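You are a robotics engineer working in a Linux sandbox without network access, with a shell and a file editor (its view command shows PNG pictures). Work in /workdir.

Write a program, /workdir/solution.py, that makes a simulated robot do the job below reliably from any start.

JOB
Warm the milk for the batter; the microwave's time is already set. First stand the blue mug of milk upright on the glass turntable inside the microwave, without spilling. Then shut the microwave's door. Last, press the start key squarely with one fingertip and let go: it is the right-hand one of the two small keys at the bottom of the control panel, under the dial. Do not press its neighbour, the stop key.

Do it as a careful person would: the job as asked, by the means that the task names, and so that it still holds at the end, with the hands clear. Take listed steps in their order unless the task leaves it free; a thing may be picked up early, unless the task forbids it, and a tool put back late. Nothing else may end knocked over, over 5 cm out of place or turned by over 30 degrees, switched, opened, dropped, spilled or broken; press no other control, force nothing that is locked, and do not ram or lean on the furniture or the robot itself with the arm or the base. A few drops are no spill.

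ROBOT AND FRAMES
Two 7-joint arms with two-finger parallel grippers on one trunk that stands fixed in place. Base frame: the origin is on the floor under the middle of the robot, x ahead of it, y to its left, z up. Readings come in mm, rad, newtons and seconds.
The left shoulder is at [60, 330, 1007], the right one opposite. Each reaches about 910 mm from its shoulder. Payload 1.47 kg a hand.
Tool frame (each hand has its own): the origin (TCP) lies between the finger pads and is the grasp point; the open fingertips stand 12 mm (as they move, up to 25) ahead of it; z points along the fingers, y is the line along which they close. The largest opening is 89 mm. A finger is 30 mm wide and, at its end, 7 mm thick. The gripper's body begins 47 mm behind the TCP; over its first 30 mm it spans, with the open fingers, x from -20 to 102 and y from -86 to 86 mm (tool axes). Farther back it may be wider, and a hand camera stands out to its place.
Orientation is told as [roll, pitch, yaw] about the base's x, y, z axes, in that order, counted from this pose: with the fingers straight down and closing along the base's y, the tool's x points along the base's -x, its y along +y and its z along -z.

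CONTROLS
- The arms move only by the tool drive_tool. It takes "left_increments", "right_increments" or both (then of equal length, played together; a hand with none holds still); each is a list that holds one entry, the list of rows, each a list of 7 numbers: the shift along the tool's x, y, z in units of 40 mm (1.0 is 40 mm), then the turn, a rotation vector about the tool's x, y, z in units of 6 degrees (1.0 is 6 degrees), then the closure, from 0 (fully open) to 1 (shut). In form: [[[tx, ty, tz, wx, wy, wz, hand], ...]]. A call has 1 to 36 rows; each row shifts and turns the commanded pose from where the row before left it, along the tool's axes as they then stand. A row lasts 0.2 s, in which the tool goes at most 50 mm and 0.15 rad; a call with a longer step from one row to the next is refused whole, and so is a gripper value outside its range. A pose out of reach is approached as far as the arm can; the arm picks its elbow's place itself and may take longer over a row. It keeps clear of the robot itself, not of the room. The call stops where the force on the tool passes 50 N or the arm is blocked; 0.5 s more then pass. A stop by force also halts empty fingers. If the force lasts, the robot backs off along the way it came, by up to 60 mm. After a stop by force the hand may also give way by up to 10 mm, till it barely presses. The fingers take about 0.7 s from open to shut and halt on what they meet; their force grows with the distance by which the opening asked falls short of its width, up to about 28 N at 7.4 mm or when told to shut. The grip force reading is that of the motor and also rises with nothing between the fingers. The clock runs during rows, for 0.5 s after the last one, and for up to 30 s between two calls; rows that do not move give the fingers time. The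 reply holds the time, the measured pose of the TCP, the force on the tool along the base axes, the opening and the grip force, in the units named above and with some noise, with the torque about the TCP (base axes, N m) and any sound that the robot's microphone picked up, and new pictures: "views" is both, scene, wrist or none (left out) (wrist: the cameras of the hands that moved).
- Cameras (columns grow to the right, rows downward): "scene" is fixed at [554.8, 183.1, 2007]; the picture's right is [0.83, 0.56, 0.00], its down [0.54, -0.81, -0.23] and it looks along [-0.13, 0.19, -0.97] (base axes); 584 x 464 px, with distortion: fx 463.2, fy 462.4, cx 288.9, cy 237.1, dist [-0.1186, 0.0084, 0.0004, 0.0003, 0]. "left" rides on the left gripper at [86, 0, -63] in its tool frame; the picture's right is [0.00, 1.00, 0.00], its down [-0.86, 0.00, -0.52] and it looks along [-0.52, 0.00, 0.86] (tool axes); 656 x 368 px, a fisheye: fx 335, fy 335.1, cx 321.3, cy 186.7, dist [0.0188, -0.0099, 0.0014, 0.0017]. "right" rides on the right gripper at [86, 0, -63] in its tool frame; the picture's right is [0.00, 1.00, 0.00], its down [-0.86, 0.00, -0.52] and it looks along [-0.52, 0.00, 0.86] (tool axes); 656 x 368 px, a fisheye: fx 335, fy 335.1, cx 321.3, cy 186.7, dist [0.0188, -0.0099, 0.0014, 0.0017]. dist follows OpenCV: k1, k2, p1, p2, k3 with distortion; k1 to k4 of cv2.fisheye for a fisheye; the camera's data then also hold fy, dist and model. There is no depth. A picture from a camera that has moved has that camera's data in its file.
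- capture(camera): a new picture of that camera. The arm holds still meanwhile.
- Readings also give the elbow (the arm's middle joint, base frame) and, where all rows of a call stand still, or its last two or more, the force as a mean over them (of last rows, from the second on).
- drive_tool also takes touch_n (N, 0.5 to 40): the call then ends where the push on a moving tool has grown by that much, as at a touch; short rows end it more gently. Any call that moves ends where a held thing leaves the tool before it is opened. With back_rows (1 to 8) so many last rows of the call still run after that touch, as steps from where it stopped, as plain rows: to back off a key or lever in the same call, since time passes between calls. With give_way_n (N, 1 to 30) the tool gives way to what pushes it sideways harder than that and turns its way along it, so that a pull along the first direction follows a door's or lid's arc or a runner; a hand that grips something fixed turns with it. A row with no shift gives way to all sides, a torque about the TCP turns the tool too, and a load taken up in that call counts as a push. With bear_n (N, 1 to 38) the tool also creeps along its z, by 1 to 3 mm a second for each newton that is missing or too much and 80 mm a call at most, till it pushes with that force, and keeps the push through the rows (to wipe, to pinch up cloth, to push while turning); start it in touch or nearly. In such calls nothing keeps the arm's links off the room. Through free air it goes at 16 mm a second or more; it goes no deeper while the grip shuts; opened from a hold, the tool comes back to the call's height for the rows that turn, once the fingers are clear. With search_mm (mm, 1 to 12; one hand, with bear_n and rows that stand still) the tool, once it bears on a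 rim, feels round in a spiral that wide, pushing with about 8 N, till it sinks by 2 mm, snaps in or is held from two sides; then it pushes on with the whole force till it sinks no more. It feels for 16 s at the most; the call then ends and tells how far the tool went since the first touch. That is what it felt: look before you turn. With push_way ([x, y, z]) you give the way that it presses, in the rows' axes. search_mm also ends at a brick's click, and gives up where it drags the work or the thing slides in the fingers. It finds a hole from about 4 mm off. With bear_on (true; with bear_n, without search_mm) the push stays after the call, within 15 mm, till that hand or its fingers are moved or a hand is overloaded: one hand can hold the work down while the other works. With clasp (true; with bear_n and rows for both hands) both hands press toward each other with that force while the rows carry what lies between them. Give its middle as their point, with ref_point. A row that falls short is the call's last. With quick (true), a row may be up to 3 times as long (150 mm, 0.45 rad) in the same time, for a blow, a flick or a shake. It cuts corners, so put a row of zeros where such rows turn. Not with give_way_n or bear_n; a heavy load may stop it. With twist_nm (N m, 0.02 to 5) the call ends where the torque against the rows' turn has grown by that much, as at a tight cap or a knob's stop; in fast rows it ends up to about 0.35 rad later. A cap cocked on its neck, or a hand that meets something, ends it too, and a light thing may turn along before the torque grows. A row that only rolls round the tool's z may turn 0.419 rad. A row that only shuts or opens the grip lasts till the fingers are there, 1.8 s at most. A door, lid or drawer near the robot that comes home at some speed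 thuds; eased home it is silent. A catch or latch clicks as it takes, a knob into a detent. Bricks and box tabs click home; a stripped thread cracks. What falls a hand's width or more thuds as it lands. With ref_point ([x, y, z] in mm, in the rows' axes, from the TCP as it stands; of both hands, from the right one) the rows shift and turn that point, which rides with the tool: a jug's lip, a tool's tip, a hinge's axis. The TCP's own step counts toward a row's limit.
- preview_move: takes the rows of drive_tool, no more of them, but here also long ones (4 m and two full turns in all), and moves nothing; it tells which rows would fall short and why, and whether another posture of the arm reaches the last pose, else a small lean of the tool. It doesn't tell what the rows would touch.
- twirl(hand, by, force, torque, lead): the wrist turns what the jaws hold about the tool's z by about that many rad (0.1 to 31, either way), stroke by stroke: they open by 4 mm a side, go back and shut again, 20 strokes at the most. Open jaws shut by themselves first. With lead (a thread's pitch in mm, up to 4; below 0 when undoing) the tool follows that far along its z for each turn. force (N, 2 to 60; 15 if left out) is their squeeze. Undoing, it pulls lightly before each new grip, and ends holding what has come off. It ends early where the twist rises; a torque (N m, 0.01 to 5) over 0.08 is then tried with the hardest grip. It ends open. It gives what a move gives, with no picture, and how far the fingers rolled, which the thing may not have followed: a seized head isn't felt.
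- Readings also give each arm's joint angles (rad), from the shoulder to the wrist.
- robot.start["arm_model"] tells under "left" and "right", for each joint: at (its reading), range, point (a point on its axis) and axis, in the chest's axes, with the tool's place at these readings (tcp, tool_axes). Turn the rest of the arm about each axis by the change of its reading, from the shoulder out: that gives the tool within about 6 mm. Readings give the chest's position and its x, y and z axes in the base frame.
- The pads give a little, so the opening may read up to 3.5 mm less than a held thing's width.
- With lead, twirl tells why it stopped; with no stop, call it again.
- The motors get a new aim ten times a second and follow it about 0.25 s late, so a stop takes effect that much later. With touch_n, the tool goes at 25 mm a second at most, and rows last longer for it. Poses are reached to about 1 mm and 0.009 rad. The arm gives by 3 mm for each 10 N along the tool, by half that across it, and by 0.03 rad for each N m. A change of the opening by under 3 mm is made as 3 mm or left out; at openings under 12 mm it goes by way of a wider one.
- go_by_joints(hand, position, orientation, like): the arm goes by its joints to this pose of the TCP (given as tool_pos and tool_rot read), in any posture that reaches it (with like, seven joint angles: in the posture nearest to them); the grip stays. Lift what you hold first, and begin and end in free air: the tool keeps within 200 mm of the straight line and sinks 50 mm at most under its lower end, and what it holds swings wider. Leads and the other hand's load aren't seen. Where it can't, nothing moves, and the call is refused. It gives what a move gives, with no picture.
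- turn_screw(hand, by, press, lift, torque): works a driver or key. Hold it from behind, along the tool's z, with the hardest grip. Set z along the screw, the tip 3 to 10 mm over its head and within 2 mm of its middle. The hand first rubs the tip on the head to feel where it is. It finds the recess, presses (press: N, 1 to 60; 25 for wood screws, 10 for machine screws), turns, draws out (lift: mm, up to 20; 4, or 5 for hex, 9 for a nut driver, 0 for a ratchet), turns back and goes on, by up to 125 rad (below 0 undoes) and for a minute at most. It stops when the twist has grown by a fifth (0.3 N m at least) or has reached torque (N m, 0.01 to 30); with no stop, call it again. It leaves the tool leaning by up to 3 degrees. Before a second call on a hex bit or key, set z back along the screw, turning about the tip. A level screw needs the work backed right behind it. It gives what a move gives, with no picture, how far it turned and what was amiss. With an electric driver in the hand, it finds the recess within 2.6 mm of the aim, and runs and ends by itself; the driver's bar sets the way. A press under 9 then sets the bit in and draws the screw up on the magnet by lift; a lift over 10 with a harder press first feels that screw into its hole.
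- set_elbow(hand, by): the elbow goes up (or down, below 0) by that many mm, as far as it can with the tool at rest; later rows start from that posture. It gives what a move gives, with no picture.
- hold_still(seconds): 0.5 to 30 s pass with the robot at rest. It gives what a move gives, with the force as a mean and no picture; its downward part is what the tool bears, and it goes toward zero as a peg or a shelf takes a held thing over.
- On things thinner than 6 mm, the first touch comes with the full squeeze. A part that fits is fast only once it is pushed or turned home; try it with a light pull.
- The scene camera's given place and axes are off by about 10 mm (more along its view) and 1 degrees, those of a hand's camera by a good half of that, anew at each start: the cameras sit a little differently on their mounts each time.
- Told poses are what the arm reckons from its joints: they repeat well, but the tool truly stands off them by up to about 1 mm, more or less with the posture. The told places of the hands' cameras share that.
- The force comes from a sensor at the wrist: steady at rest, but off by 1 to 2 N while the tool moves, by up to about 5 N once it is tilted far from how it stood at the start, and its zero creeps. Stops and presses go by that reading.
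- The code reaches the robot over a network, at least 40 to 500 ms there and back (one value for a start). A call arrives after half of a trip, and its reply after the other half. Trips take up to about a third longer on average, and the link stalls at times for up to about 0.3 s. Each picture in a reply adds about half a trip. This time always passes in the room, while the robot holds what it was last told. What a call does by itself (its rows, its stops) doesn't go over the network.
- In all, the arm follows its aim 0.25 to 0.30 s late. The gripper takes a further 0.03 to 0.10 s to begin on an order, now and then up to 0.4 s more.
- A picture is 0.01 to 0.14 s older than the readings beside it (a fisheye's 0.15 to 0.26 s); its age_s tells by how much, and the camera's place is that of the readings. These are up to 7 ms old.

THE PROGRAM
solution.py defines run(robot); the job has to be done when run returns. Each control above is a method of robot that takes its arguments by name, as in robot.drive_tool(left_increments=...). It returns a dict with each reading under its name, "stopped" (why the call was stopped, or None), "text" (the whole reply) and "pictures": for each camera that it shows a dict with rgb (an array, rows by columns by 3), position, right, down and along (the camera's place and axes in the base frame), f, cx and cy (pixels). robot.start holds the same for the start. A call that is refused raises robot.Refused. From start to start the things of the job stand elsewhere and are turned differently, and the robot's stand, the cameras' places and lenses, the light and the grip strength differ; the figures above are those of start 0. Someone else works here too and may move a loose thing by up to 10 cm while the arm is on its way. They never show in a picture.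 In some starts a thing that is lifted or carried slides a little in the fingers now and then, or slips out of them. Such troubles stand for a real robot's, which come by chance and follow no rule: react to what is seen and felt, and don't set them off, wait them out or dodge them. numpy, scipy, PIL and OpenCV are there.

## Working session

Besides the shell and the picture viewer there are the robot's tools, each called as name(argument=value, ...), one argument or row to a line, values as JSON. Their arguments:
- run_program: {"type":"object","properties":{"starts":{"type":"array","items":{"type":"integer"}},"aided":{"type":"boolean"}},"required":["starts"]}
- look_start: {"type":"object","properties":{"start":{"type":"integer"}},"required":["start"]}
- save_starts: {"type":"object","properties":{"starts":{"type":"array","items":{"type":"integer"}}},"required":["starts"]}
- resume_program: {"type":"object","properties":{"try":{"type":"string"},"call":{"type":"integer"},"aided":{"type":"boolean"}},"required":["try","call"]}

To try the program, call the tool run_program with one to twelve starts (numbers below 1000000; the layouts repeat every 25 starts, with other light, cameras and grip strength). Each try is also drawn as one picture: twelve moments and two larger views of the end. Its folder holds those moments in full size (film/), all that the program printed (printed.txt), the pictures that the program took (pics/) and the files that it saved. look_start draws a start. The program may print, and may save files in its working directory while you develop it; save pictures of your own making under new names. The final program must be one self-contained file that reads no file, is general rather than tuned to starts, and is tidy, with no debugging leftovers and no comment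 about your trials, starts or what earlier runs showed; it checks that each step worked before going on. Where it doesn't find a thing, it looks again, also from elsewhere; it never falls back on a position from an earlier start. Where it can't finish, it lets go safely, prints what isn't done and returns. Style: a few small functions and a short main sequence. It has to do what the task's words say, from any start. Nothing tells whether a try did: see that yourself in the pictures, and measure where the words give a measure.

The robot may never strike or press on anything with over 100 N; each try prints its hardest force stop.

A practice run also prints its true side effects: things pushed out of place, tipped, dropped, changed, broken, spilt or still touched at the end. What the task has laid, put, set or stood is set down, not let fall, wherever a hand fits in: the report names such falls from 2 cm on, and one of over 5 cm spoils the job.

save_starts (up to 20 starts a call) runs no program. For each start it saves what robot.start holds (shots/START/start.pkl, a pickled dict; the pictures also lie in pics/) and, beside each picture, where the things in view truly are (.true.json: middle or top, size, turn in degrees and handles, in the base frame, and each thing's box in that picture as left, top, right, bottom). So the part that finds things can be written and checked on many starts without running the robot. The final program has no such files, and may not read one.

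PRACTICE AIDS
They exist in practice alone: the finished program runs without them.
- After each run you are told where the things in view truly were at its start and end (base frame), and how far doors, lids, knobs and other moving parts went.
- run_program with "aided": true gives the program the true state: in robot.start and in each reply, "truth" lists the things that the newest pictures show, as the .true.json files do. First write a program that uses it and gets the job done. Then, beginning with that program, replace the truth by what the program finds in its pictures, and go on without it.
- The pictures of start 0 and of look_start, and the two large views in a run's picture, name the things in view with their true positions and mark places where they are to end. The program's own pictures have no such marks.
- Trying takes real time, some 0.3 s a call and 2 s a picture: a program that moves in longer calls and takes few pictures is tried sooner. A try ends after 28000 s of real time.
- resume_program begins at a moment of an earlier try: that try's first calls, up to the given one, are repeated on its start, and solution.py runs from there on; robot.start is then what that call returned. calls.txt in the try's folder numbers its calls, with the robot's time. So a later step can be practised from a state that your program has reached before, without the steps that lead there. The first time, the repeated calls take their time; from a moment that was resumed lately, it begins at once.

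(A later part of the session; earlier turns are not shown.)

```bash
cd /workdir; wc solution.py; awk 'length>110' solution.py; grep -nE "pickle|TRUTH|open\(|imwrite" solution.py; cat solution.py | head -400
```

```text
 1382  8361 66245 solution.py
"""Stand the mug of milk on the microwave's turntable, shut the door and press the start key.

The microwave, its door and the mug are found by matching solid models to the pictures. Each step
draws many possible tool paths, follows them with a model of either arm and runs the roomiest one.

Lengths are in mm, angles in rad, poses are 4 x 4 matrices. The oven's frame has its origin on the
floor under the door's hinge, x into the oven and y to the left.
"""
from contextlib import suppress
from dataclasses import dataclass

import cv2
import numpy as np
from scipy.ndimage import map_coordinates
from scipy.optimize import least_squares
from scipy.spatial.transform import Rotation

RNG = np.random.default_rng(0)
rad = np.radians


class Failed(Exception):
    """A step could not be done."""


# ---------------------------------------------------------------- poses and solids

def shift(x=0.0, y=0.0, z=0.0):
    offset = np.stack(np.broadcast_arrays(x, y, z), -1)
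    pose = np.tile(np.eye(4), offset.shape[:-1] + (1, 1))
    pose[..., :3, 3] = offset
    return pose


def turn(axis, angle):
    i, j = {"x": (1, 2), "y": (2, 0), "z": (0, 1)}[axis]
    pose = np.tile(np.eye(4), np.shape(angle) + (1, 1))
    pose[..., i, i] = pose[..., j, j] = np.cos(angle)
    pose[..., j, i], pose[..., i, j] = np.sin(angle), -np.sin(angle)
    return pose


def upright(x, y, z, yaw):
    return shift(x, y, z) @ turn("z", yaw)


def yaw_of(pose):
    return np.arctan2(pose[..., 1, 0], pose[..., 0, 0])


def wrap(angle):
    return (angle + np.pi) % (2 * np.pi) - np.pi


def apply(pose, points):
    return points @ np.swapaxes(pose[..., :3, :3], -1, -2) + pose[..., None, :3, 3]


def tool_pose(position, heading, pitch, roll=0.0):
    """The tool along a heading, pitched down and rolled; with no roll its camera is on top."""
    level = turn("y", np.pi / 2) @ turn("z", np.pi)
    return upright(*position, heading) @ turn("y", pitch) @ level @ turn("z", roll)


def box(x, y, z):
    """A solid as a row: middle, half sizes, yaw and the radius that rounds it seen from above."""
    spans = np.array([x, y, z], float)
    return [*spans.mean(1), *np.ptp(spans, axis=1) / 2, 0.0, 0.0]


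def cylinder(x, y, z, radius):
    return [x, y, np.mean(z), 0.0, 0.0, np.ptp(z) / 2, 0.0, radius]


def placed(solids, pose):
    moved = np.tile(solids, pose.shape[:-2] + (1, 1))
    moved[..., :3] = apply(pose, solids[:, :3])
    moved[..., 6] += yaw_of(pose)[..., None]
    return moved


def joined(*groups):
    batch = np.broadcast_shapes(*(g.shape[:-2] for g in groups))
    return np.concatenate([np.broadcast_to(g, batch + g.shape[-2:]) for g in groups], -2)


def gaps(centres, radii, solids):
    """The gap between every ball and every solid, shaped (..., balls, solids)."""
    solids = np.moveaxis(solids.astype(np.float32)[..., None, :, :], -1, 0)
    x, y, z = np.moveaxis(centres.astype(np.float32)[..., None, :], -1, 0)
    x, y, cos, sin = x - solids[0], y - solids[1], np.cos(solids[6]), np.sin(solids[6])

    def corner(a, b):
        outside = np.sqrt(np.maximum(a, 0) ** 2 + np.maximum(b, 0) ** 2)
        return outside + np.minimum(np.maximum(a, b), 0)

    flat = corner(abs(cos * x + sin * y) - solids[3], abs(cos * y - sin * x) - solids[4])
    return corner(flat - solids[7], abs(z - solids[2]) - solids[5]) - radii[:, None]


def ball_gaps(centres, radii, other_centres, other_radii):
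    squares = ((centres ** 2).sum(-1)[..., None] + (other_centres ** 2).sum(-1)[..., None, :]
               - 2 * centres @ np.swapaxes(other_centres, -1, -2))
    return np.sqrt(np.maximum(squares, 0)) - radii[:, None] - other_radii


def balls(capsules):
    """Rows of x, y, z and radius that fill capsules given as (one end, other end, radius)."""
    rows = []
    for a, b, radius in capsules:
        count = int(np.ceil(np.linalg.norm(np.subtract(a, b)) / max(radius, 11))) + 1
        rows += [[*centre, radius] for centre in np.linspace(a, b, count)]
    return np.array(rows)


# ---------------------------------------------------------------- the kitchen and the mug

COUNTER_Z, COUNTER_EDGE = 910.0, -137.0
TURNTABLE = np.array([195.0, -195.0, 962.0])
START_KEY = np.array([-3.0, -453.5, 959.0])
CLOCK = np.array([1.5, -431.0, 1152.0])
DOOR_TOP, DOOR_WIDTH = 1196.0, 373.0
MUG_RADIUS, MUG_HEIGHT = 39.0, 95.0

KITCHEN = np.array([
    box((1, 385), (-486, -377), (924, 1198)),            # control panel
    box((-3, 1), (-470, -393), (950, 968)),              # keys
    box((-22, 1), (-452, -411), (1047, 1087)),           # dial
    box((31, 385), (-377, -363), (924, 1198)),           # right wall of the cavity
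    box((31, 385), (-27, 1), (924, 1198)),               # left wall
    box((31, 385), (-377, 1), (1172, 1198)),             # roof
    box((31, 385), (-377, 1), (910, 950)),               # floor
    box((355, 385), (-377, 1), (924, 1198)),             # back
    cylinder(*TURNTABLE[:2], (950, TURNTABLE[2]), 151),
    box((COUNTER_EDGE, 500), (-2000, 20), (0, COUNTER_Z)),
    box((-180, 0), (-2000, 20), (0, 865)),               # handles of the cupboards
    box((-2000, 500), (295, 600), (0, 2500)),            # side wall
    box((440, 800), (-2000, 600), (0, 2500)),            # back wall
    box((13, 365), (-850, -595), (910, 950)),            # mixer: foot, bowl, head
    cylinder(118, -723, (950, 1101), 102),
    box((15, 420), (-800, -655), (1101, 1262)),
    box((80, 440), (-1150, -820), (910, 1200)),          # bowl's handle and paper towel
])
DOOR = np.array([
    box((0, 28), (-DOOR_WIDTH, 0), (925, DOOR_TOP)),
    box((-46, 0), (-357, -337), (960, 1162)),            # handle
])
MUG = np.array([
    cylinder(0, 0, (0, MUG_HEIGHT), MUG_RADIUS),
    box((MUG_RADIUS, 77), (-7, 7), (20, 87)),            # handle
])
MUG_BALLS = balls([((0, 0, 45), (0, 0, 60), MUG_RADIUS), ((66, 0, 45), (66, 0, 74), 11)])


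def door_pose(oven, angle):
    return oven @ turn("z", -np.asarray(angle))


# ---------------------------------------------------------------- the robot's body

SIDE = {"left": -1, "right": 1}
OTHER = {"left": "right", "right": "left"}
SHOULDER = {"left": shift(60, 330, 1007), "right": shift(60, -330, 1007)}
JOINT_OFFSETS = [shift(), shift(), shift(0, 0, 293), shift(52.5), shift(-77.5, 0, 342.5),
                 shift(), shift(-76, 0, 97)]
FLANGE_TO_TOOL = upright(0, 0, 149.8, np.pi)
CAMERA_MOUNT = shift(86, 0, -63) @ turn("y", rad(-31.2))      # looks along its z, x is up
JOINT_LOW = np.array([-2.85, -1.3, -2.85, 0.6, -2.85, -1.57, -2.85])
JOINT_HIGH = np.array([2.85, 1.85, 2.85, 3.07, 2.85, 2.5, 2.85])
JOINT_RESERVE = 0.07                                          # the joints go this much past those limits
OPEN_GAP, FINGER_THICKNESS = 89.0, 7.5
TRUNK = np.array([
    box((-145, 165), (-475, 475), (600, 742)),           # platform
    cylinder(-100, 0, (742, 1400), 40),                  # mast
    box((-170, 70), (-125, 125), (1370, 1600)),          # head
])
LINK_BALLS = [balls(capsules) for capsules in (          # of the right arm; the left one mirrors it
    [((0, 0, -180), (0, 0, 0), 45), ((15, 15, 0), (15, -15, 0), 54), ((-15, 15, 0), (-15, -15, 0), 54),
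     ((0, 60, 0), (0, 60, 0), 52)],
    [((0, 68, 40), (0, 68, 125), 41), ((0, 34, 128), (0, 0, 130), 44), ((0, 0, 170), (0, 0, 170), 42)],
    [((0, 0, -90), (52, 40, 0), 44), ((52, 5, 0), (52, -65, 0), 42)],
    [((-26, -70, 23), (-77, -66, 68), 40), ((-77, -33, 69), (-77, 0, 70), 42),
     ((-77, 0, 110), (-77, 0, 190), 42)],
    [((0, -15, -120), (0, -58, -65), 34), ((0, -56, -30), (0, -54, 0), 37), ((0, -18, 0), (0, 20, 0), 40)],
    [((-38, 6, 0), (-76, 0, 0), 41), ((-76, 0, 35), (-76, 0, 75), 40)],
)]
LINK_OF_BALL = np.concatenate([[link] * len(rows) for link, rows in enumerate(LINK_BALLS)])
LINK_RADII = np.concatenate(LINK_BALLS)[:, 3]


def fingertip_reach(gap):
    return 25 - 13 * (gap / OPEN_GAP) ** 2


def finger_balls(gap):
    y, tip = (gap + FINGER_THICKNESS) / 2, fingertip_reach(gap)
    return balls([((x, side * y, tip - 4), (x, side * y, tip - 34), 4)
                  for side in (1, -1) for x in (-11, 0, 11)])


def palm_balls(gap):
    """The hand without its fingers: knuckles, body, camera on its stalk and the box opposite."""
    y, tip = gap / 2, fingertip_reach(gap)
    capsules = [((0, -32, -67), (0, 32, -67), 20), ((0, -24, -95), (0, 24, -95), 29),
                ((0, -16, -132), (0, 16, -132), 38), ((88, 0, -68), (88, 0, -68), 21),
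                ((70, 0, -85), (40, 0, -112), 9)]
    for side in (1, -1):
        capsules += [((0, side * (y + 11), tip - 46), (0, side * (y + 30), tip - 73), 12),
                     ((0, side * (y / 2 + 12), tip - 58), (0, side * (y / 2 + 12), tip - 58), 10),
                     ((-44, side * 10, -97), (-44, side * 10, -123), 16)]
    return balls(capsules)


def hand_balls(gap):
    return np.vstack([finger_balls(gap), palm_balls(gap)])


def link_poses(hand, q):
    """The poses of the seven links and the tool, shaped (..., 8, 4, 4)."""
    pose, poses = SHOULDER[hand], []
    for i, offset in enumerate(JOINT_OFFSETS):
        joint = turn("y", q[..., i]) if i % 2 else turn("z", SIDE[hand] * q[..., i])
        pose = pose @ offset @ joint
        poses.append(pose)
    return np.stack(poses + [pose @ FLANGE_TO_TOOL], -3)


def tool_at(hand, q):
    return link_poses(hand, q)[..., 7, :, :]


def link_centres(hand, poses):
    return np.concatenate([apply(poses[..., link, :, :], rows[:, :3] * [1, SIDE[hand], 1])
                           for link, rows in enumerate(LINK_BALLS)], -2)


def arm_balls(hand, q, gap=OPEN_GAP):
    """The centres and radii of the balls that fill an arm with its hand."""
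    poses, rows = link_poses(hand, q), hand_balls(gap)
    centres = np.concatenate([link_centres(hand, poses), apply(poses[..., 7, :, :], rows[:, :3])], -2)
    return centres, np.r_[LINK_RADII, rows[:, 3]]


def step_toward(hand, q, goal):
    """One least-motion step of the joints toward a tool pose, and how far off the tool was."""
    lever = 300.0
    poses = link_poses(hand, q)
    tool = poses[:, 7]
    axes = np.stack([poses[:, i, :3, 1] if i % 2 else SIDE[hand] * poses[:, i, :3, 2]
                     for i in range(7)], 1)
    arms = (tool[:, None, :3, 3] - poses[:, :7, :3, 3]) / lever
    rates = np.concatenate([np.cross(axes, arms), axes], 2)
    twist = Rotation.from_matrix(goal[:, :3, :3] @ np.swapaxes(tool[:, :3, :3], 1, 2)).as_rotvec()
    error = np.hstack([(goal[:, :3, 3] - tool[:, :3, 3]) / lever, twist])
    damped = np.swapaxes(rates, 1, 2) @ rates + 1e-4 * np.eye(6)
    step = (rates @ np.linalg.solve(damped, error[..., None]))[..., 0]
    step /= np.maximum(1, abs(step).max(1, keepdims=True) / 0.4)
    return q + step, np.linalg.norm(error, axis=1) * lever


def follow(hand, q, paths, slack=0.0):
    """Joint angles along tool paths (paths, steps, 4, 4) and the numbers of those that work."""
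    alive, track = np.arange(len(q)), np.zeros(paths.shape[:2] + (7,))
    for i in range(paths.shape[1]):
        before = q
        for _ in range(3):
            q, miss = step_toward(hand, q, paths[alive, i])
        inside = ((q > JOINT_LOW - slack) & (q < JOINT_HIGH + slack)).all(1)
        works = inside & (miss < 2) & (abs(q - before).max(1) < 0.3)
        alive, q = alive[works], q[works]
        track[alive, i] = q
        if not len(alive):
            break
    return track[alive], alive


def postures(hand, goals, near):
    """For each tool pose a posture that tries to reach it, from a random guess or from near."""
    q = RNG.uniform(JOINT_LOW * [0.6, 0.6, 0.6, 1, 1, 1, 1], JOINT_HIGH * [0.6, 0.6, 0.6, 1, 1, 1, 1],
                    (len(goals), 7))
    q[::3] = near + RNG.normal(0, 0.2, q[::3].shape)
    for _ in range(22):
        q = step_toward(hand, np.clip(q, JOINT_LOW + 0.05, JOINT_HIGH - 0.05), goals)[0]
    return q


# ---------------------------------------------------------------- planning

LIFT = 12.0            # how high the mug is carried over what lies under it
RISE = 22.0            # how high it passes over the turntable's edge
STAND_OFF = 90.0       # how far before the mug a grasp begins
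KEY_STAND_OFF = 18.0
SHOULDER_DOUBT = 2.0   # a shoulder cannot make way: whatever may just clear it is given a try


@dataclass
class World:
    """What is known of the room and of the arms' postures."""
    oven: np.ndarray
    door: float
    mug: np.ndarray
    q: dict
    rest: dict
    fixtures: np.ndarray
    views: list
    mounts: dict

    def solids(self):
        """All that stands still: the kitchen (panel and keys first), the trunk, the scene camera."""
        return joined(placed(KITCHEN, self.oven), self.fixtures)

    def all_solids(self):
        mug = [] if self.mug is None else [placed(MUG, self.mug)]
        return joined(self.solids(), placed(DOOR, door_pose(self.oven, self.door)), *mug)


@dataclass
class Options:
    """Tool paths (paths, steps, 4, 4) to choose from, with what a choice has to mind."""
    paths: np.ndarray
    costs: np.ndarray
    gap: float
    movers: np.ndarray     # the door and the mug at each step, as (paths, steps, solids, 8)
    touched: list          # what the fingers are meant to touch, counted through movers and solids


@dataclass
class Plan:
    hand: str
    start: np.ndarray
    path: np.ndarray
    index: int
    cost: float


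def crowding(gap, least, scale):
    """A cost that grows as a gap narrows and is infinite under the least one."""
    return np.where(gap < least, np.inf, np.exp(-(np.maximum(gap, least) - least) / scale))


def arm_room(hand, q, gap, solids, other_q):
    """The narrowest gap of an arm's links to the solids, and of the arm to the robot itself."""
    centres, radii = arm_balls(hand, q, gap)
    rank = np.r_[LINK_OF_BALL, np.full(len(radii) - len(LINK_RADII), 7)]
    room = gaps(centres[..., rank < 7, :], LINK_RADII, solids).min(-1)
    room = np.where(room.min(-1) > -SHOULDER_DOUBT, room[..., LINK_OF_BALL > 0].min(-1), 0)
    bulky = radii > 10
    centres, radii, rank = centres[..., bulky, :], radii[bulky], rank[bulky]
    others = arm_balls(OTHER[hand], other_q)
    to_other = ball_gaps(centres, radii, others[0][others[1] > 10], others[1][others[1] > 10])
    to_self = ball_gaps(centres, radii, centres, radii)[..., rank[:, None] - rank >= 3]
    return room, np.minimum(to_other.min((-1, -2)) - 25, to_self.min(-1) + 10)


def hand_cost(world, options, index):
    """How crowded the hand is along one of the paths."""
    path, fingers, palm = options.paths[index], finger_balls(options.gap), palm_balls(options.gap)
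    solids = joined(options.movers[index], world.solids())
    finger_room = gaps(apply(path, fingers[:, :3]), fingers[:, 3], solids).min((0, 1))
    finger_room[options.touched] = np.inf
    palm_room = gaps(apply(path, palm[:, :3]), palm[:, 3], solids).min((0, 1))
    return crowding(np.minimum(finger_room, palm_room), 4, 6).sum()


def arm_cost(world, hand, track, options, index):
    """How crowded and how near its joints' limits the arm is along one of the paths."""
    solids = joined(options.movers[index], world.solids())
    room, self_room = arm_room(hand, track, options.gap, solids, world.rest[OTHER[hand]])
    leeway = np.minimum(track - JOINT_LOW, JOINT_HIGH - track).min()
    return (2 * crowding(room.min(), 12, 15) + crowding(self_room.min(), 20, 15)
            + 2 * np.exp(-leeway / 0.13))


def choose(world, options, tries=2500, shortlist=150):
    """The best of the options with the hand and the posture to begin it in, or None."""
    costs = np.array([cost + hand_cost(world, options, i) if np.isfinite(cost) else cost
                      for i, cost in enumerate(options.costs)])
    best = None
    for hand in SIDE:
        wrists = apply(options.paths, np.array([[0, 0, -247.0]]))[..., 0, :]
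        reach = np.linalg.norm(wrists - SHOULDER[hand][:3, 3], axis=-1).max(1)
        usable = np.flatnonzero(np.isfinite(costs) & (reach < 720))
        if not len(usable):
            continue
        picks = np.resize(usable, tries)
        starts = postures(hand, options.paths[picks, 0], world.q[hand])
        tracks, alive = follow(hand, starts, options.paths[picks])
        picks = picks[alive]
        travel = (0.06 * np.linalg.norm(tracks[:, 0] - world.q[hand], axis=1)
                  + 0.12 * np.linalg.norm(world.rest[OTHER[hand]] - world.q[OTHER[hand]]))
        lower_bounds = costs[picks] + travel
        checked = 0
        for k in np.argsort(lower_bounds):
            if best and (lower_bounds[k] > best.cost or checked > shortlist):
                break
            cost = lower_bounds[k] + arm_cost(world, hand, tracks[k], options, picks[k])
            checked += np.isfinite(cost)
            if cost < (best.cost if best else np.inf):
                best = Plan(hand, tracks[k, 0], options.paths[picks[k]], picks[k], cost)
    return best
```

```bash
cd /workdir; sed -n 400,880p solution.py
```

```text
    return best


def still_fits(world, hand, options, index):
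    """Whether one of the paths can be followed from the posture that the arm is really in."""
    tracks, alive = follow(hand, world.q[hand][None], options.paths[[index]], JOINT_RESERVE)
    return len(alive) > 0 and np.isfinite(options.costs[index] + hand_cost(world, options, index)
                                          + arm_cost(world, hand, tracks[0], options, index))


def through(waypoints, steps):
    """Rows of numbers that pass through the waypoints, in so many steps from each to the next."""
    points = [np.stack(np.broadcast_arrays(*point), -1) for point in waypoints]
    points = np.broadcast_arrays(*points)
    legs = [np.linspace(a, b, n + 1)[1:] for a, b, n in zip(points, points[1:], steps)]
    return np.moveaxis(np.concatenate([points[0][None]] + legs), 0, -2)


CARRY_STEPS = [3, 1, 2, 14, 3, 8, 1, 3, 7]
GRASP, LIFTED, IN_LANE, IN_FRONT, RISEN, HOVER, RELEASE = np.cumsum(CARRY_STEPS)[:7]


def grip_pose(way):
    """The tool over the foot of the mug, with x along the tool's heading."""
    return tool_pose((-way["back"], 0, MUG_HEIGHT - way["depth"]), 0, way["pitch"], way["roll"])


def draw_grasps(world, count, highest_pitch):
    """Random grasps round the mug's body in which the hand misses the handle and the room."""
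    draw = lambda low, high: RNG.uniform(low, high, 12 * count)
    pitch = np.minimum(draw(rad(2), highest_pitch), np.pi / 2)
    steep = pitch > rad(65)
    way = dict(pitch=pitch, roll=np.pi * steep * (draw(0, 1) < 0.5), back=draw(0, 6) * np.cos(pitch),
               depth=np.where(pitch < rad(25), draw(28, 42), draw(18, 28)),
               heading=rad(draw(-90, 90)) * np.where(steep, 2, 1))
    tools = upright(*world.mug[:3, 3], yaw_of(world.oven) + way["heading"]) @ grip_pose(way)
    rows = hand_balls(OPEN_GAP)
    room = np.concatenate([gaps(apply(some, rows[:, :3]), rows[:, 3], world.all_solids()).min((1, 2))
                           for some in np.array_split(tools, 12)])
    return {name: values[room > 4][:count] for name, values in way.items()}


def draw_insertions(world, count):
    """Ways to take the mug with a near level hand and stand it on the turntable."""
    way = draw_grasps(world, count, rad(24))
    draw = lambda low, high: RNG.uniform(low, high, len(way["pitch"]))
    short, aside = 75 * draw(0, 1) ** 2, draw(-15, 15)
    return dict(way, last_heading=rad(draw(-30, 35)), lane=draw(-98, -65), slant=draw(-50, 30),
                x=TURNTABLE[0] - short, y=TURNTABLE[1] + aside, z=TURNTABLE[2] + 0 * short,
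                cost=(np.hypot(short, aside) / 45) ** 2)


def draw_regrasps(world, count):
    """Ways to set the mug down nearer to the oven's mouth, its handle turned toward the oven."""
    way = draw_grasps(world, count, rad(105))
    draw = lambda low, high: RNG.uniform(low, high, len(way["pitch"]))
    mug = np.linalg.inv(world.oven) @ world.mug
    swing = wrap(rad(draw(-40, 40)) - yaw_of(mug)) * np.minimum(draw(0.2, 1.6), 1)
    y = np.where(draw(0, 1) < 0.5, draw(-300, -170), mug[1, 3] + draw(0, 1) * (-240 - mug[1, 3]))
    askew = np.maximum(abs(wrap(yaw_of(mug) + swing)) - rad(20), 0)
    return dict(way, last_heading=way["heading"] + swing, lane=draw(-98, -65), slant=0 * y,
                x=draw(-90, -50), y=y, z=COUNTER_Z + 0 * y, cost=(askew / rad(35)) ** 2 + abs(y + 230) / 150)


def carry_options(world, way):
    """The tool's paths for such ways: approach, carry the mug low along the counter, leave."""
    mug = np.linalg.inv(world.oven) @ world.mug
    (x, y, z), first, last = mug[:3, 3], way["heading"], way["last_heading"]
    goal_x, goal_y, goal_z, lane = way["x"], way["y"], way["z"], way["lane"]
    front_y, inside = goal_y + way["slant"], goal_z > COUNTER_Z
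    front_x = np.where(inside, lane, goal_x)
    spots = through([
        (x, y, z, first, STAND_OFF), (x, y, z, first, 0), (x, y, z + LIFT, first, 0),
        (lane, y, z + LIFT, first, 0), (lane, front_y, COUNTER_Z + LIFT, last, 0),
        (front_x, front_y, goal_z + np.where(inside, RISE, LIFT), last, 0),
        (goal_x, goal_y, goal_z + LIFT, last, 0),
        (goal_x, goal_y, goal_z, last, 0), (goal_x, goal_y, goal_z, last, STAND_OFF * (1 - 0.4 * inside)),
        (front_x + 60 * inside, front_y, goal_z + 10, last, STAND_OFF),
    ], CARRY_STEPS)
    foot = world.oven @ upright(*np.moveaxis(spots[..., :4], -1, 0))
    paths = foot @ grip_pose(way)[:, None] @ shift(z=-spots[..., 4])
    mugs = foot @ turn("z", yaw_of(mug) - first)[:, None]
    mugs[:, RELEASE:] = mugs[:, RELEASE, None]
    door = placed(DOOR, door_pose(world.oven, world.door))
    carried = apply(mugs[:, LIFTED + 1:RELEASE], MUG_BALLS[:, :3])
    room = np.array([gaps(centres, MUG_BALLS[:, 3], joined(world.solids(), door)).min()
                     for centres in carried])
    costs = way["cost"] + crowding(room, 5, 5)
    return Options(paths, costs, OPEN_GAP, joined(placed(MUG, mugs), door), [0])


def door_options(world, last_angle, count):
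    """Ways to swing the door to an angle with the shut fingers on its outer face."""
    draw = lambda low, high: RNG.uniform(low, high, count)
    first_angle = world.door
    if last_angle > 0:
        radius, height = draw(170, 320), draw(1160, 1176)
        pitch, roll = rad(draw(10, 90)), rad(90) * RNG.integers(-2, 3, count)
        first = rad(draw(-150, 120))
        last = first + draw(0, 1) * (first_angle - last_angle)
    else:
        radius, height = draw(250, 305), draw(1100, 1176)
        pitch, roll = rad(draw(0, 35)), rad(90) * RNG.integers(-1, 2, count)
        last = rad(draw(-35, 30))
        first = last - draw(0, 1) * first_angle
    spots = through([(first_angle, first, 50), (first_angle, first, 0), (last_angle, last, 0),
                     (last_angle, last, 55)], [2, 20, 2])
    angle, heading, away = np.moveaxis(spots, -1, 0)
    tools = tool_pose((0, -radius[:, None], height[:, None]), heading + angle, pitch[:, None], roll[:, None])
    tools = tools @ shift(z=-fingertip_reach(0))
    fingers = finger_balls(0)
    centres = apply(tools, fingers[:, :3])
    foremost = np.where(centres[..., 2] < DOOR_TOP, centres[..., 0] + fingers[:, 3], -np.inf).max(-1)
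    doors = door_pose(world.oven, angle)
    paths = doors @ shift(-foremost - away) @ tools
    costs = (320 - radius) / 300
    return Options(paths, costs, 0.0, joined(placed(DOOR, doors), placed(MUG, world.mug)), [0])


KEY_STEPS = [9, 3]


def pressing_point(tools):
    """The point of one open fingertip to set on a key's middle: near its foremost corner."""
    tip = np.array([(x, -y - OPEN_GAP / 2, fingertip_reach(OPEN_GAP))
                    for x in (-11, 11) for y in (1, FINGER_THICKNESS - 1)])
    corners = apply(tools, tip)
    weights = 0.1 + np.exp(2 * (corners[..., :1] - corners[..., :1].max(1, keepdims=True)))
    middle = (corners * weights).sum(1) / weights.sum(1)
    return np.c_[corners[..., 0].max(1), middle[:, 1:]]


def key_options(world, count):
    """Ways from a view of the clock to the start key, met head on by one finger of the open hand.

    The hand is rolled, so that it clears the counter and its other finger passes beside the oven.
    """
    draw = lambda low, high: RNG.uniform(low, high, count)
    leaning = draw(0, 1)
    heading, pitch = rad(draw(-14, 14) * leaning), rad(4 + draw(0, 12) * leaning)
    roll = rad(draw(-50, -22))
    x, y, z = (START_KEY - pressing_point(tool_pose((0, 0, 0), heading, pitch, roll))).T
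    gaze = (rad(draw(-40, 40)), rad(draw(-20, 25)), roll * draw(0, 1))
    at_clock = tool_pose(CLOCK, *gaze) @ shift(draw(-25, 25), draw(-50, 50), draw(-190, -100))
    spots = through([(*at_clock[:, :3, 3].T, *gaze), (x - KEY_STAND_OFF, y, z, heading, pitch, roll),
                     (x, y, z, heading, pitch, roll)], KEY_STEPS)
    spots = np.moveaxis(spots, -1, 0)
    paths = world.oven @ tool_pose(spots[:3], *spots[3:])
    movers = placed(DOOR, door_pose(world.oven, np.zeros(paths.shape[:2])))
    panel_and_keys = [len(DOOR), len(DOOR) + 1]
    return Options(paths, (heading ** 2 + pitch ** 2) / rad(7) ** 2, OPEN_GAP, movers, panel_and_keys)


def view_options(world, target, how_far, elevation, count, heading=0.0):
    """Poses from which a hand's camera sees a point of the oven's frame, near the view asked for."""
    off = RNG.normal(0, 1, (3, count))
    how_far = how_far * np.exp(0.17 * off[0])
    heading, elevation = heading + rad(22) * off[1], elevation + rad(10) * off[2]
    eye = tool_pose(target, heading, elevation) @ shift(z=-how_far) @ turn("y", rad(-6))
    paths = (world.oven @ eye @ np.linalg.inv(CAMERA_MOUNT))[:, None]
    rows = hand_balls(OPEN_GAP)
    room = gaps(apply(paths[:, 0], rows[:, :3]), rows[:, 3], world.all_solids()).min((1, 2))
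    sight = apply(world.oven @ eye, np.linspace((0, 0, 0), (0, 0, 0.8), 20) * how_far[:, None, None])
    sight_room = gaps(sight, np.zeros(20), world.all_solids()).min((1, 2))
    costs = (off ** 2).sum(0) / 3 + crowding(room, 45, 20) + crowding(sight_room, 15, 30)
    movers = world.all_solids()[len(world.solids()):]
    return Options(paths, costs, OPEN_GAP, np.tile(movers, (count, 1, 1, 1)), [])


def room_for_door(world, hand, q):
    """The narrowest gap between an arm in this posture and the door on its way shut."""
    swing = placed(DOOR, door_pose(world.oven, np.linspace(0, world.door, 80))).reshape(-1, 8)
    return gaps(*arm_balls(hand, q), swing).min()


def rest_posture(world, hand):
    """A posture with the arm folded up and back, out of the other arm's and the door's way."""
    q = np.tile([0.0, -0.9, 0.0, 1.7, 0.0, -0.5, 0.0], (105, 1))
    q[:, 0], q[:, 6] = np.linspace(-2.6, 2.6, len(q)), np.clip(world.q[hand][6], -1.2, 1.2)
    centres, radii = arm_balls(hand, q)
    room = gaps(centres, radii, world.all_solids()).min((1, 2))
    swing_room = np.array([room_for_door(world, hand, posture) for posture in q])
    return q[np.argmax(np.minimum(room, 70) + 10 * np.clip(swing_room, -10, 40) - 4 * abs(q[:, 0] + 0.3))]


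def free_room(world, hand, q, gap):
    """The narrowest gap round an arm that moves freely, for each posture."""
    solids, rows = world.all_solids(), hand_balls(gap)
    room, self_room = arm_room(hand, q, gap, solids, world.q[OTHER[hand]])
    hand_room = gaps(apply(tool_at(hand, q), rows[:, :3]), rows[:, 3], solids).min((-1, -2))
    return np.minimum(np.minimum(room, self_room), hand_room)


def find_route(world, hand, goal, gap, margin=35.0):
    """Postures from the present one to the goal with free straight ways between them, or None."""
    ends = np.array([world.q[hand], goal])
    end_room = free_room(world, hand, ends, gap) - 3

    def is_free(a, b):
        q = np.linspace(a, b, int(abs(b - a).max() / 0.04) + 2)
        from_ends = abs(q[:, None] - ends).max(2)
        needed = np.minimum((end_room + 40 * np.maximum(from_ends - 0.1, 0)).min(1), margin)
        return all((free_room(world, hand, q[k::4], gap) >= needed[k::4]).all() for k in (0, 2, 1, 3)
                   if k < len(q))

    trees, route = [[[ends[0]]], [[ends[1]]]], None
    for attempt in range(1500):
        grown, other = trees[attempt % 2], trees[1 - attempt % 2]
        nearest = lambda tree, q: min(tree, key=lambda branch: ((branch[-1] - q) ** 2).sum())
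        if attempt:
            aim = np.clip(ends[RNG.integers(2)] + RNG.normal(0, RNG.uniform(0.2, 1.5), 7),
                          JOINT_LOW, JOINT_HIGH)
            branch = nearest(grown, aim)
            new = branch[-1] + (aim - branch[-1]) / max(1, abs(aim - branch[-1]).max() / 0.7)
            if not is_free(branch[-1], new):
                continue
            grown.append(branch + [new])
        bridge = nearest(other, grown[-1][-1])
        if is_free(grown[-1][-1], bridge[-1]):
            route = (grown[-1] + bridge[::-1])[::-1 if attempt % 2 else 1]
            break
    if route is None:
        return None
    short, at = [route[0]], 0
    while at < len(route) - 1:
        at = next(k for k in range(len(route) - 1, at, -1) if k == at + 1 or is_free(route[at], route[k]))
        short.append(route[at])
    return short


# ---------------------------------------------------------------- seeing

PLAIN, DARK, BRIGHT, WARM, UNSURE, BLUE = range(6)
BRIGHTNESS = np.array([1, 0, 2, 2, np.nan, 0])
OVEN_LOOKS = np.array([
    box((31, 385), (-485.6, 1.5), (924.5, 1197.5)),      # body
    box((1.5, 31), (-485.6, -376.5), (924.5, 1197.5)),   # control panel
    box((30.8, 31), (-376.5, -8.7), (932, 1186.6)),      # frame of the mouth
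    box((30.7, 31), (-366, -23.5), (948.5, 1174.5)),     # seam inside the frame
    box((30.6, 31), (-363.5, -26), (951, 1172)),         # lit mouth
    box((COUNTER_EDGE, 440), (-1100, 20), (909.8, COUNTER_Z)),
    box((5, 450), (-1150, -590), (909, 1270)),           # mixer and paper towel
    box((-200, 450), (-2000, -1080), (909, 912)),        # sink
    box((1.5, 385), (-485.6, 1.5), (909, 910.1)),        # shadow under the oven
])
OVEN_SHADES = [DARK, DARK, BRIGHT, DARK, WARM, BRIGHT, UNSURE, UNSURE, UNSURE]
FINGER_LOOKS = np.array([box((-14.8, 14.8), side * np.array([44.9, 52.4]), (-20, 10.1)) for side in (1, -1)]
                        + [box((-20, 20), side * np.array([44, 65]), (-40, -4)) for side in (1, -1)])
FINGER_SHADES = [DARK, DARK, UNSURE, UNSURE]
MUG_LOOKS = np.array([
    cylinder(0, 0, (0, MUG_HEIGHT - 0.5), MUG_RADIUS),
    cylinder(0, 0, (94, MUG_HEIGHT), 37.3),              # white inside
    box((39, 68), (-6, 6), (76, 86)), box((65, 76), (-6, 6), (42, 80)), box((39, 68), (-6, 6), (22, 42)),
])
MUG_SHADES = [BLUE, BRIGHT, BLUE, BLUE, BLUE]
RIM_RADIUS, RIM_HEIGHT = 38.0, 96.0
MOUNT_PLAY = {"scene": np.array([7, 7, 14, 0.012, 0.012, 0.012]),
              "left": np.array([4, 4, 9, 0.008, 0.008, 0.008]),
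              "right": np.array([4, 4, 9, 0.008, 0.008, 0.008])}


def unit(vectors):
    return vectors / np.linalg.norm(vectors, axis=-1, keepdims=True)


def nudge(numbers):
    """The pose that shifts by the first three numbers and turns by the last three."""
    pose = shift(*np.moveaxis(numbers[..., :3], -1, 0))
    pose[..., :3, :3] = Rotation.from_rotvec(numbers[..., 3:]).as_matrix()
    return pose


def cast(eye, rays, solids, shades):
    """The shade of the first solid that each ray meets."""
    solids = np.moveaxis(solids.astype(np.float32)[..., None], -2, 0)
    dx, dy, dz = np.moveaxis(rays.astype(np.float32)[..., None, :, :], -1, 0)
    x, y, z = (np.float32(eye[k]) - solids[k] for k in range(3))
    cos, sin, radius = np.cos(solids[6]), np.sin(solids[6]), solids[7]
    near, far = 0, np.inf
    with np.errstate(all="ignore"):
        for start, way, half in ((cos * x + sin * y, cos * dx + sin * dy, solids[3] + radius),
                                 (cos * y - sin * x, cos * dy - sin * dx, solids[4] + radius),
                                 (z, dz, solids[5])):
            middle, half = -start / way, half / abs(way)
            near, far = np.maximum(near, middle - half), np.minimum(far, middle + half)
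        if radius.any():
            flat = dx * dx + dy * dy
            middle = -(x * dx + y * dy) / flat
            half = np.where(radius > 0, np.sqrt(radius ** 2 * flat - (x * dy - y * dx) ** 2) / flat, np.inf)
            near, far = np.maximum(near, middle - half), np.minimum(far, middle + half)
    near = np.where(near < far, near, np.inf)
    return np.where(np.isfinite(near.min(-2)), np.array(shades)[near.argmin(-2)], PLAIN)


def sample(image, pixels):
    return map_coordinates(image, [pixels[..., 1], pixels[..., 0]], order=1, cval=np.nan)


class View:
    """A picture with its camera's pose, and what of it the robot's own body leaves clear."""

    def __init__(self, camera, picture, rig, mounts):
        self.camera, self.mounts, self.dist = camera, mounts, np.array(picture["dist"], float)
        self.fisheye = picture["model"] == "fisheye"
        self.lens = np.array([[picture["f"], 0, picture["cx"]], [0, picture["fy"], picture["cy"]], [0, 0, 1]])
        self.told = np.eye(4)
        self.told[:3] = np.column_stack([picture[key] for key in ("right", "down", "along", "position")])
        self.open_hand = rig.pose(camera) if camera in SIDE and rig.gap(camera) > OPEN_GAP - 2 else None
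        red, green, blue = np.moveaxis(cv2.GaussianBlur(picture["rgb"].astype(np.float32), (0, 0), 0.8), 2, 0)
        grey = (red + green + blue) / 3
        self.grey = grey / max(np.percentile(grey, 90), 1)
        self.blue, self.warm = (tint - np.median(tint) for tint in
                                (np.log((blue + 20) / (green + 20)), np.log((red + 20) / (blue + 20))))
        self.white = np.log(self.grey + 0.15) - 2 * self.blue
        self.clear = self.clear_of_robot(rig)
        self.screens = np.zeros((0, 8))     # the door and the mug, in the oven's frame
        self.agreement = 0.0                # the share of the oven's edges that lie where they should

    @property
    def pose(self):
        return self.told @ nudge(self.mounts[self.camera])

    def project(self, points, pose=None):
        pose = self.pose if pose is None else pose
        x, y, z = np.moveaxis((points - pose[:3, 3]) @ pose[:3, :3], -1, 0)
        k, off_axis = self.dist, np.hypot(x, y) + 1e-9
        if self.fisheye:
            angle = np.minimum(np.arctan2(off_axis, z), 1.5)
            scale = angle * np.polyval([*k[::-1], 1], angle ** 2) / off_axis
            u, v = x * scale, y * scale
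        else:
            x, y = x / np.maximum(z, off_axis / 1.3), y / np.maximum(z, off_axis / 1.3)
            r2 = x * x + y * y
            scale = np.polyval([k[4], k[1], k[0], 1], r2) + 2 * k[2] * y + 2 * k[3] * x
            u, v = x * scale + k[3] * r2, y * scale + k[2] * r2
        return np.stack([u, v], -1) * np.diag(self.lens)[:2] + self.lens[:2, 2]

    def rays(self, pixels):
        undistort = cv2.fisheye.undistortPoints if self.fisheye else cv2.undistortPoints
        flat = undistort(pixels.reshape(-1, 1, 2).astype(float), self.lens, self.dist)[:, 0]
        return unit(np.c_[flat, np.ones(len(flat))]) @ self.pose[:3, :3].T

    def grid(self, spacing):
        rows, columns = self.grey.shape
        return np.stack(np.meshgrid(np.arange(spacing / 2, columns - 1, spacing),
                                    np.arange(spacing / 2, rows - 1, spacing)), -1)

    def clear_of_robot(self, rig):
        pixels, eye = self.grid(4), self.pose[:3, 3]
        rays = self.rays(pixels)
        trunk = TRUNK[gaps(eye[None], np.zeros(1), TRUNK)[0] > 30]      # the camera may sit in the head
        clear = cast(eye, rays, trunk, [DARK] * len(trunk)) == PLAIN
        for hand in SIDE:
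            centres, radii = arm_balls(hand, rig.q[hand], rig.gap(hand))
            distances = np.linalg.norm(centres - eye, axis=1)
            sines = (radii + 6 + distances / 60) / distances
            seen = sines < 0.8
            clear &= (rays @ unit(centres - eye)[seen].T < np.sqrt(1 - sines[seen] ** 2)).all(1)
        return cv2.resize(np.float32(clear).reshape(pixels.shape[:2]), self.grey.shape[::-1])

    def evidence(self, spacing):
        """Rays through clear pixels, and how much each pixel speaks for each shade."""
        pixels = self.grid(spacing).reshape(-1, 2)
        clear = sample(self.clear, pixels) > 0.5
        grey, warm = sample(self.grey, pixels), sample(self.warm, pixels)
        ramp = lambda values, levels: np.interp(values, levels[::2], levels[1::2])
        table = np.zeros((len(BRIGHTNESS), len(pixels)))
        table[DARK] = ramp(grey, (0.3, 1, 0.55, -1.5))
        table[BRIGHT] = ramp(grey, (0.35, -1.5, 0.7, 0.7))
        table[WARM] = np.minimum(ramp(warm, (0.05, -1, 0.3, 3)), ramp(grey, (0.2, -1.5, 0.45, 3)))
        return self.rays(pixels)[clear], table[:, clear] * spacing ** 2 / self.grey.size


def best_fit(score, guesses, spread, rounds=9):
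    """The row of numbers with the highest score, sought ever closer round the best guesses."""
    for scale in 0.62 ** np.arange(rounds):
        scores = np.concatenate([score(some) for some in np.array_split(guesses, len(guesses) // 30 + 1)])
        best = guesses[np.argsort(-scores)[:12]]
        guesses = np.repeat(best, 14, 0)
        guesses = np.vstack([best, guesses + scale * RNG.normal(0, spread, guesses.shape)])
    return best[0], scores.max()


def oven_scorer(views, spacing):
    """A function that tells how well ovens with their doors at given angles match the views."""
    evidence = [(view.pose[:3, 3], *view.evidence(spacing)) for view in views]

    def score(ovens, doors):
        solids = joined(placed(OVEN_LOOKS, ovens), placed(DOOR[:1], door_pose(ovens, doors)))
        return sum(table[cast(eye, rays, solids, OVEN_SHADES + [DARK]), np.arange(len(rays))].sum(-1)
                   for eye, rays, table in evidence)

    return score


def search_oven(views):
    """The oven's pose and its door's angle, roughly, wherever it faces the robot."""
    score = oven_scorer(views, 18)
    ovens = lambda rows: upright(rows[..., 0], rows[..., 1], 0, rows[..., 2]) @ shift(-100, 240)
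    guesses = RNG.uniform((300, -900, -1.4, 1.2), (1100, 900, 1.4, 1.9), (5000, 4))
    row, _ = best_fit(lambda rows: score(ovens(rows), rows[:, 3]), guesses, (40, 40, 0.12, 0.15))
    return ovens(row), row[3]


def door_angle(views, oven, expected):
    """How far the door stands open; where the views leave a doubt, the expected angle decides."""
    angles = rad(np.arange(0, 125, 0.5))
    score = oven_scorer(views, 6)
    scores = np.concatenate([score(oven, some) for some in np.array_split(angles, 25)])
    return angles[(scores - 0.03 * np.minimum(abs(angles - expected), 0.3)).argmax()]


def box_edges(solids, spacing):
    """Points along the edges of unturned boxes, and the edges' directions."""
    points, ways = [], []
    for solid in solids:
        for way, a, b in (np.roll(np.eye(3), k, 1) for k in range(3)):
            length = solid[3:6] @ way
            along = np.arange(spacing / 2 - length, length - spacing / 2, spacing)[:, None] * way
            points += [solid[:3] + solid[3:6] * corner + along for corner in (a + b, a - b, b - a, -a - b)]
            ways += [np.tile(way, (4 * len(along), 1))]
    return np.vstack(points), np.vstack(ways)


def match_edges(view, frame, edges, solids, shades, reach, masked):
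    """The edges' points that part two shades, where the view has them, their normals and search ranges."""
    points, ways = edges
    pose = np.linalg.inv(frame) @ view.pose
    sight = points - pose[:3, 3]
    aside = 0.1 * unit(np.cross(ways, sight))
    before, beyond = (BRIGHTNESS[cast(pose[:3, 3], sight + side * aside, solids, shades)] for side in (-1, 1))
    pixels = view.project(points, pose)
    in_view = sample(view.clear, pixels) > (0.99 if masked else -1)
    usable = np.flatnonzero((abs(beyond - before) > 0) & in_view)
    usable = usable[np.unique(pixels[usable] // 7, axis=0, return_index=True)[1]]
    points, pixels = points[usable], pixels[usable]
    along = unit(view.project(points + ways[usable], pose) - pixels)
    brighter = view.project(points + aside[usable] * np.sign(beyond - before)[usable, None], pose) - pixels
    normals = unit(brighter - along * (brighter * along).sum(1, keepdims=True))
    ranges = np.clip(reach * view.lens[0, 0] / np.linalg.norm(sight[usable], axis=1), 2 + reach / 5, 30)
    shares = np.linspace(-1, 1, 61)
    tried = pixels[:, None] + shares[:, None] * (ranges[:, None] * normals)[:, None]
    rises = np.nan_to_num(np.mean([sample(view.grey, tried + (k * along + normals)[:, None])
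                                   - sample(view.grey, tried + (k * along - normals)[:, None])
                                   for k in (-2, 0, 2)], 0))
    found = tried[np.arange(len(tried)), (rises * (1 - 0.5 * shares ** 2)).argmax(1)]
    found[rises.max(1) < 0.03] = np.nan
    return points, found, normals, ranges


OVEN_EDGES, FINGER_EDGES = box_edges(OVEN_LOOKS[[0, 1, 2, 4, 5]], 4), box_edges(FINGER_LOOKS[:2], 1.5)


def match_fingers(view, reach):
    return match_edges(view, view.open_hand, FINGER_EDGES, FINGER_LOOKS, FINGER_SHADES, reach, False)


def seat_camera(views):
    """Shift a hand camera's mount to where the open fingers stand out best in its views."""
    view, grey = views[-1], np.mean([view.grey for view in views], 0)
    points, _, normals, _ = match_fingers(view, 1)
    points, place = apply(view.open_hand, points), view.mounts[view.camera][:3]

    def score(offsets):
        pixels = view.project(points - (offsets @ view.pose[:3, :3].T)[:, None])
        rises = [sample(grey, pixels + k * normals) - sample(grey, pixels - k * normals) for k in (1.5, 4)]
        return np.clip(np.nan_to_num(rises), -0.1, 0.1).mean((0, 2))

    place += best_fit(score, RNG.normal(-place, MOUNT_PLAY[view.camera][:3], (3000, 3)), (1, 1, 2), 4)[0]


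def fit_oven(views, oven, mounts, reaches):
    """Fit the oven's pose and the cameras' mounts to edges, sought within ever fewer mm.

    Also tells for each view what share of the oven's edges lie where they should.
    """
    play = np.concatenate([MOUNT_PLAY[camera] for camera in mounts])
    moved = lambda numbers: oven @ upright(numbers[0], numbers[1], 0, numbers[2] / 300)

    def misses(numbers):
        mounts.update(zip(mounts, (numbers[3:] * play).reshape(-1, 6)))
```

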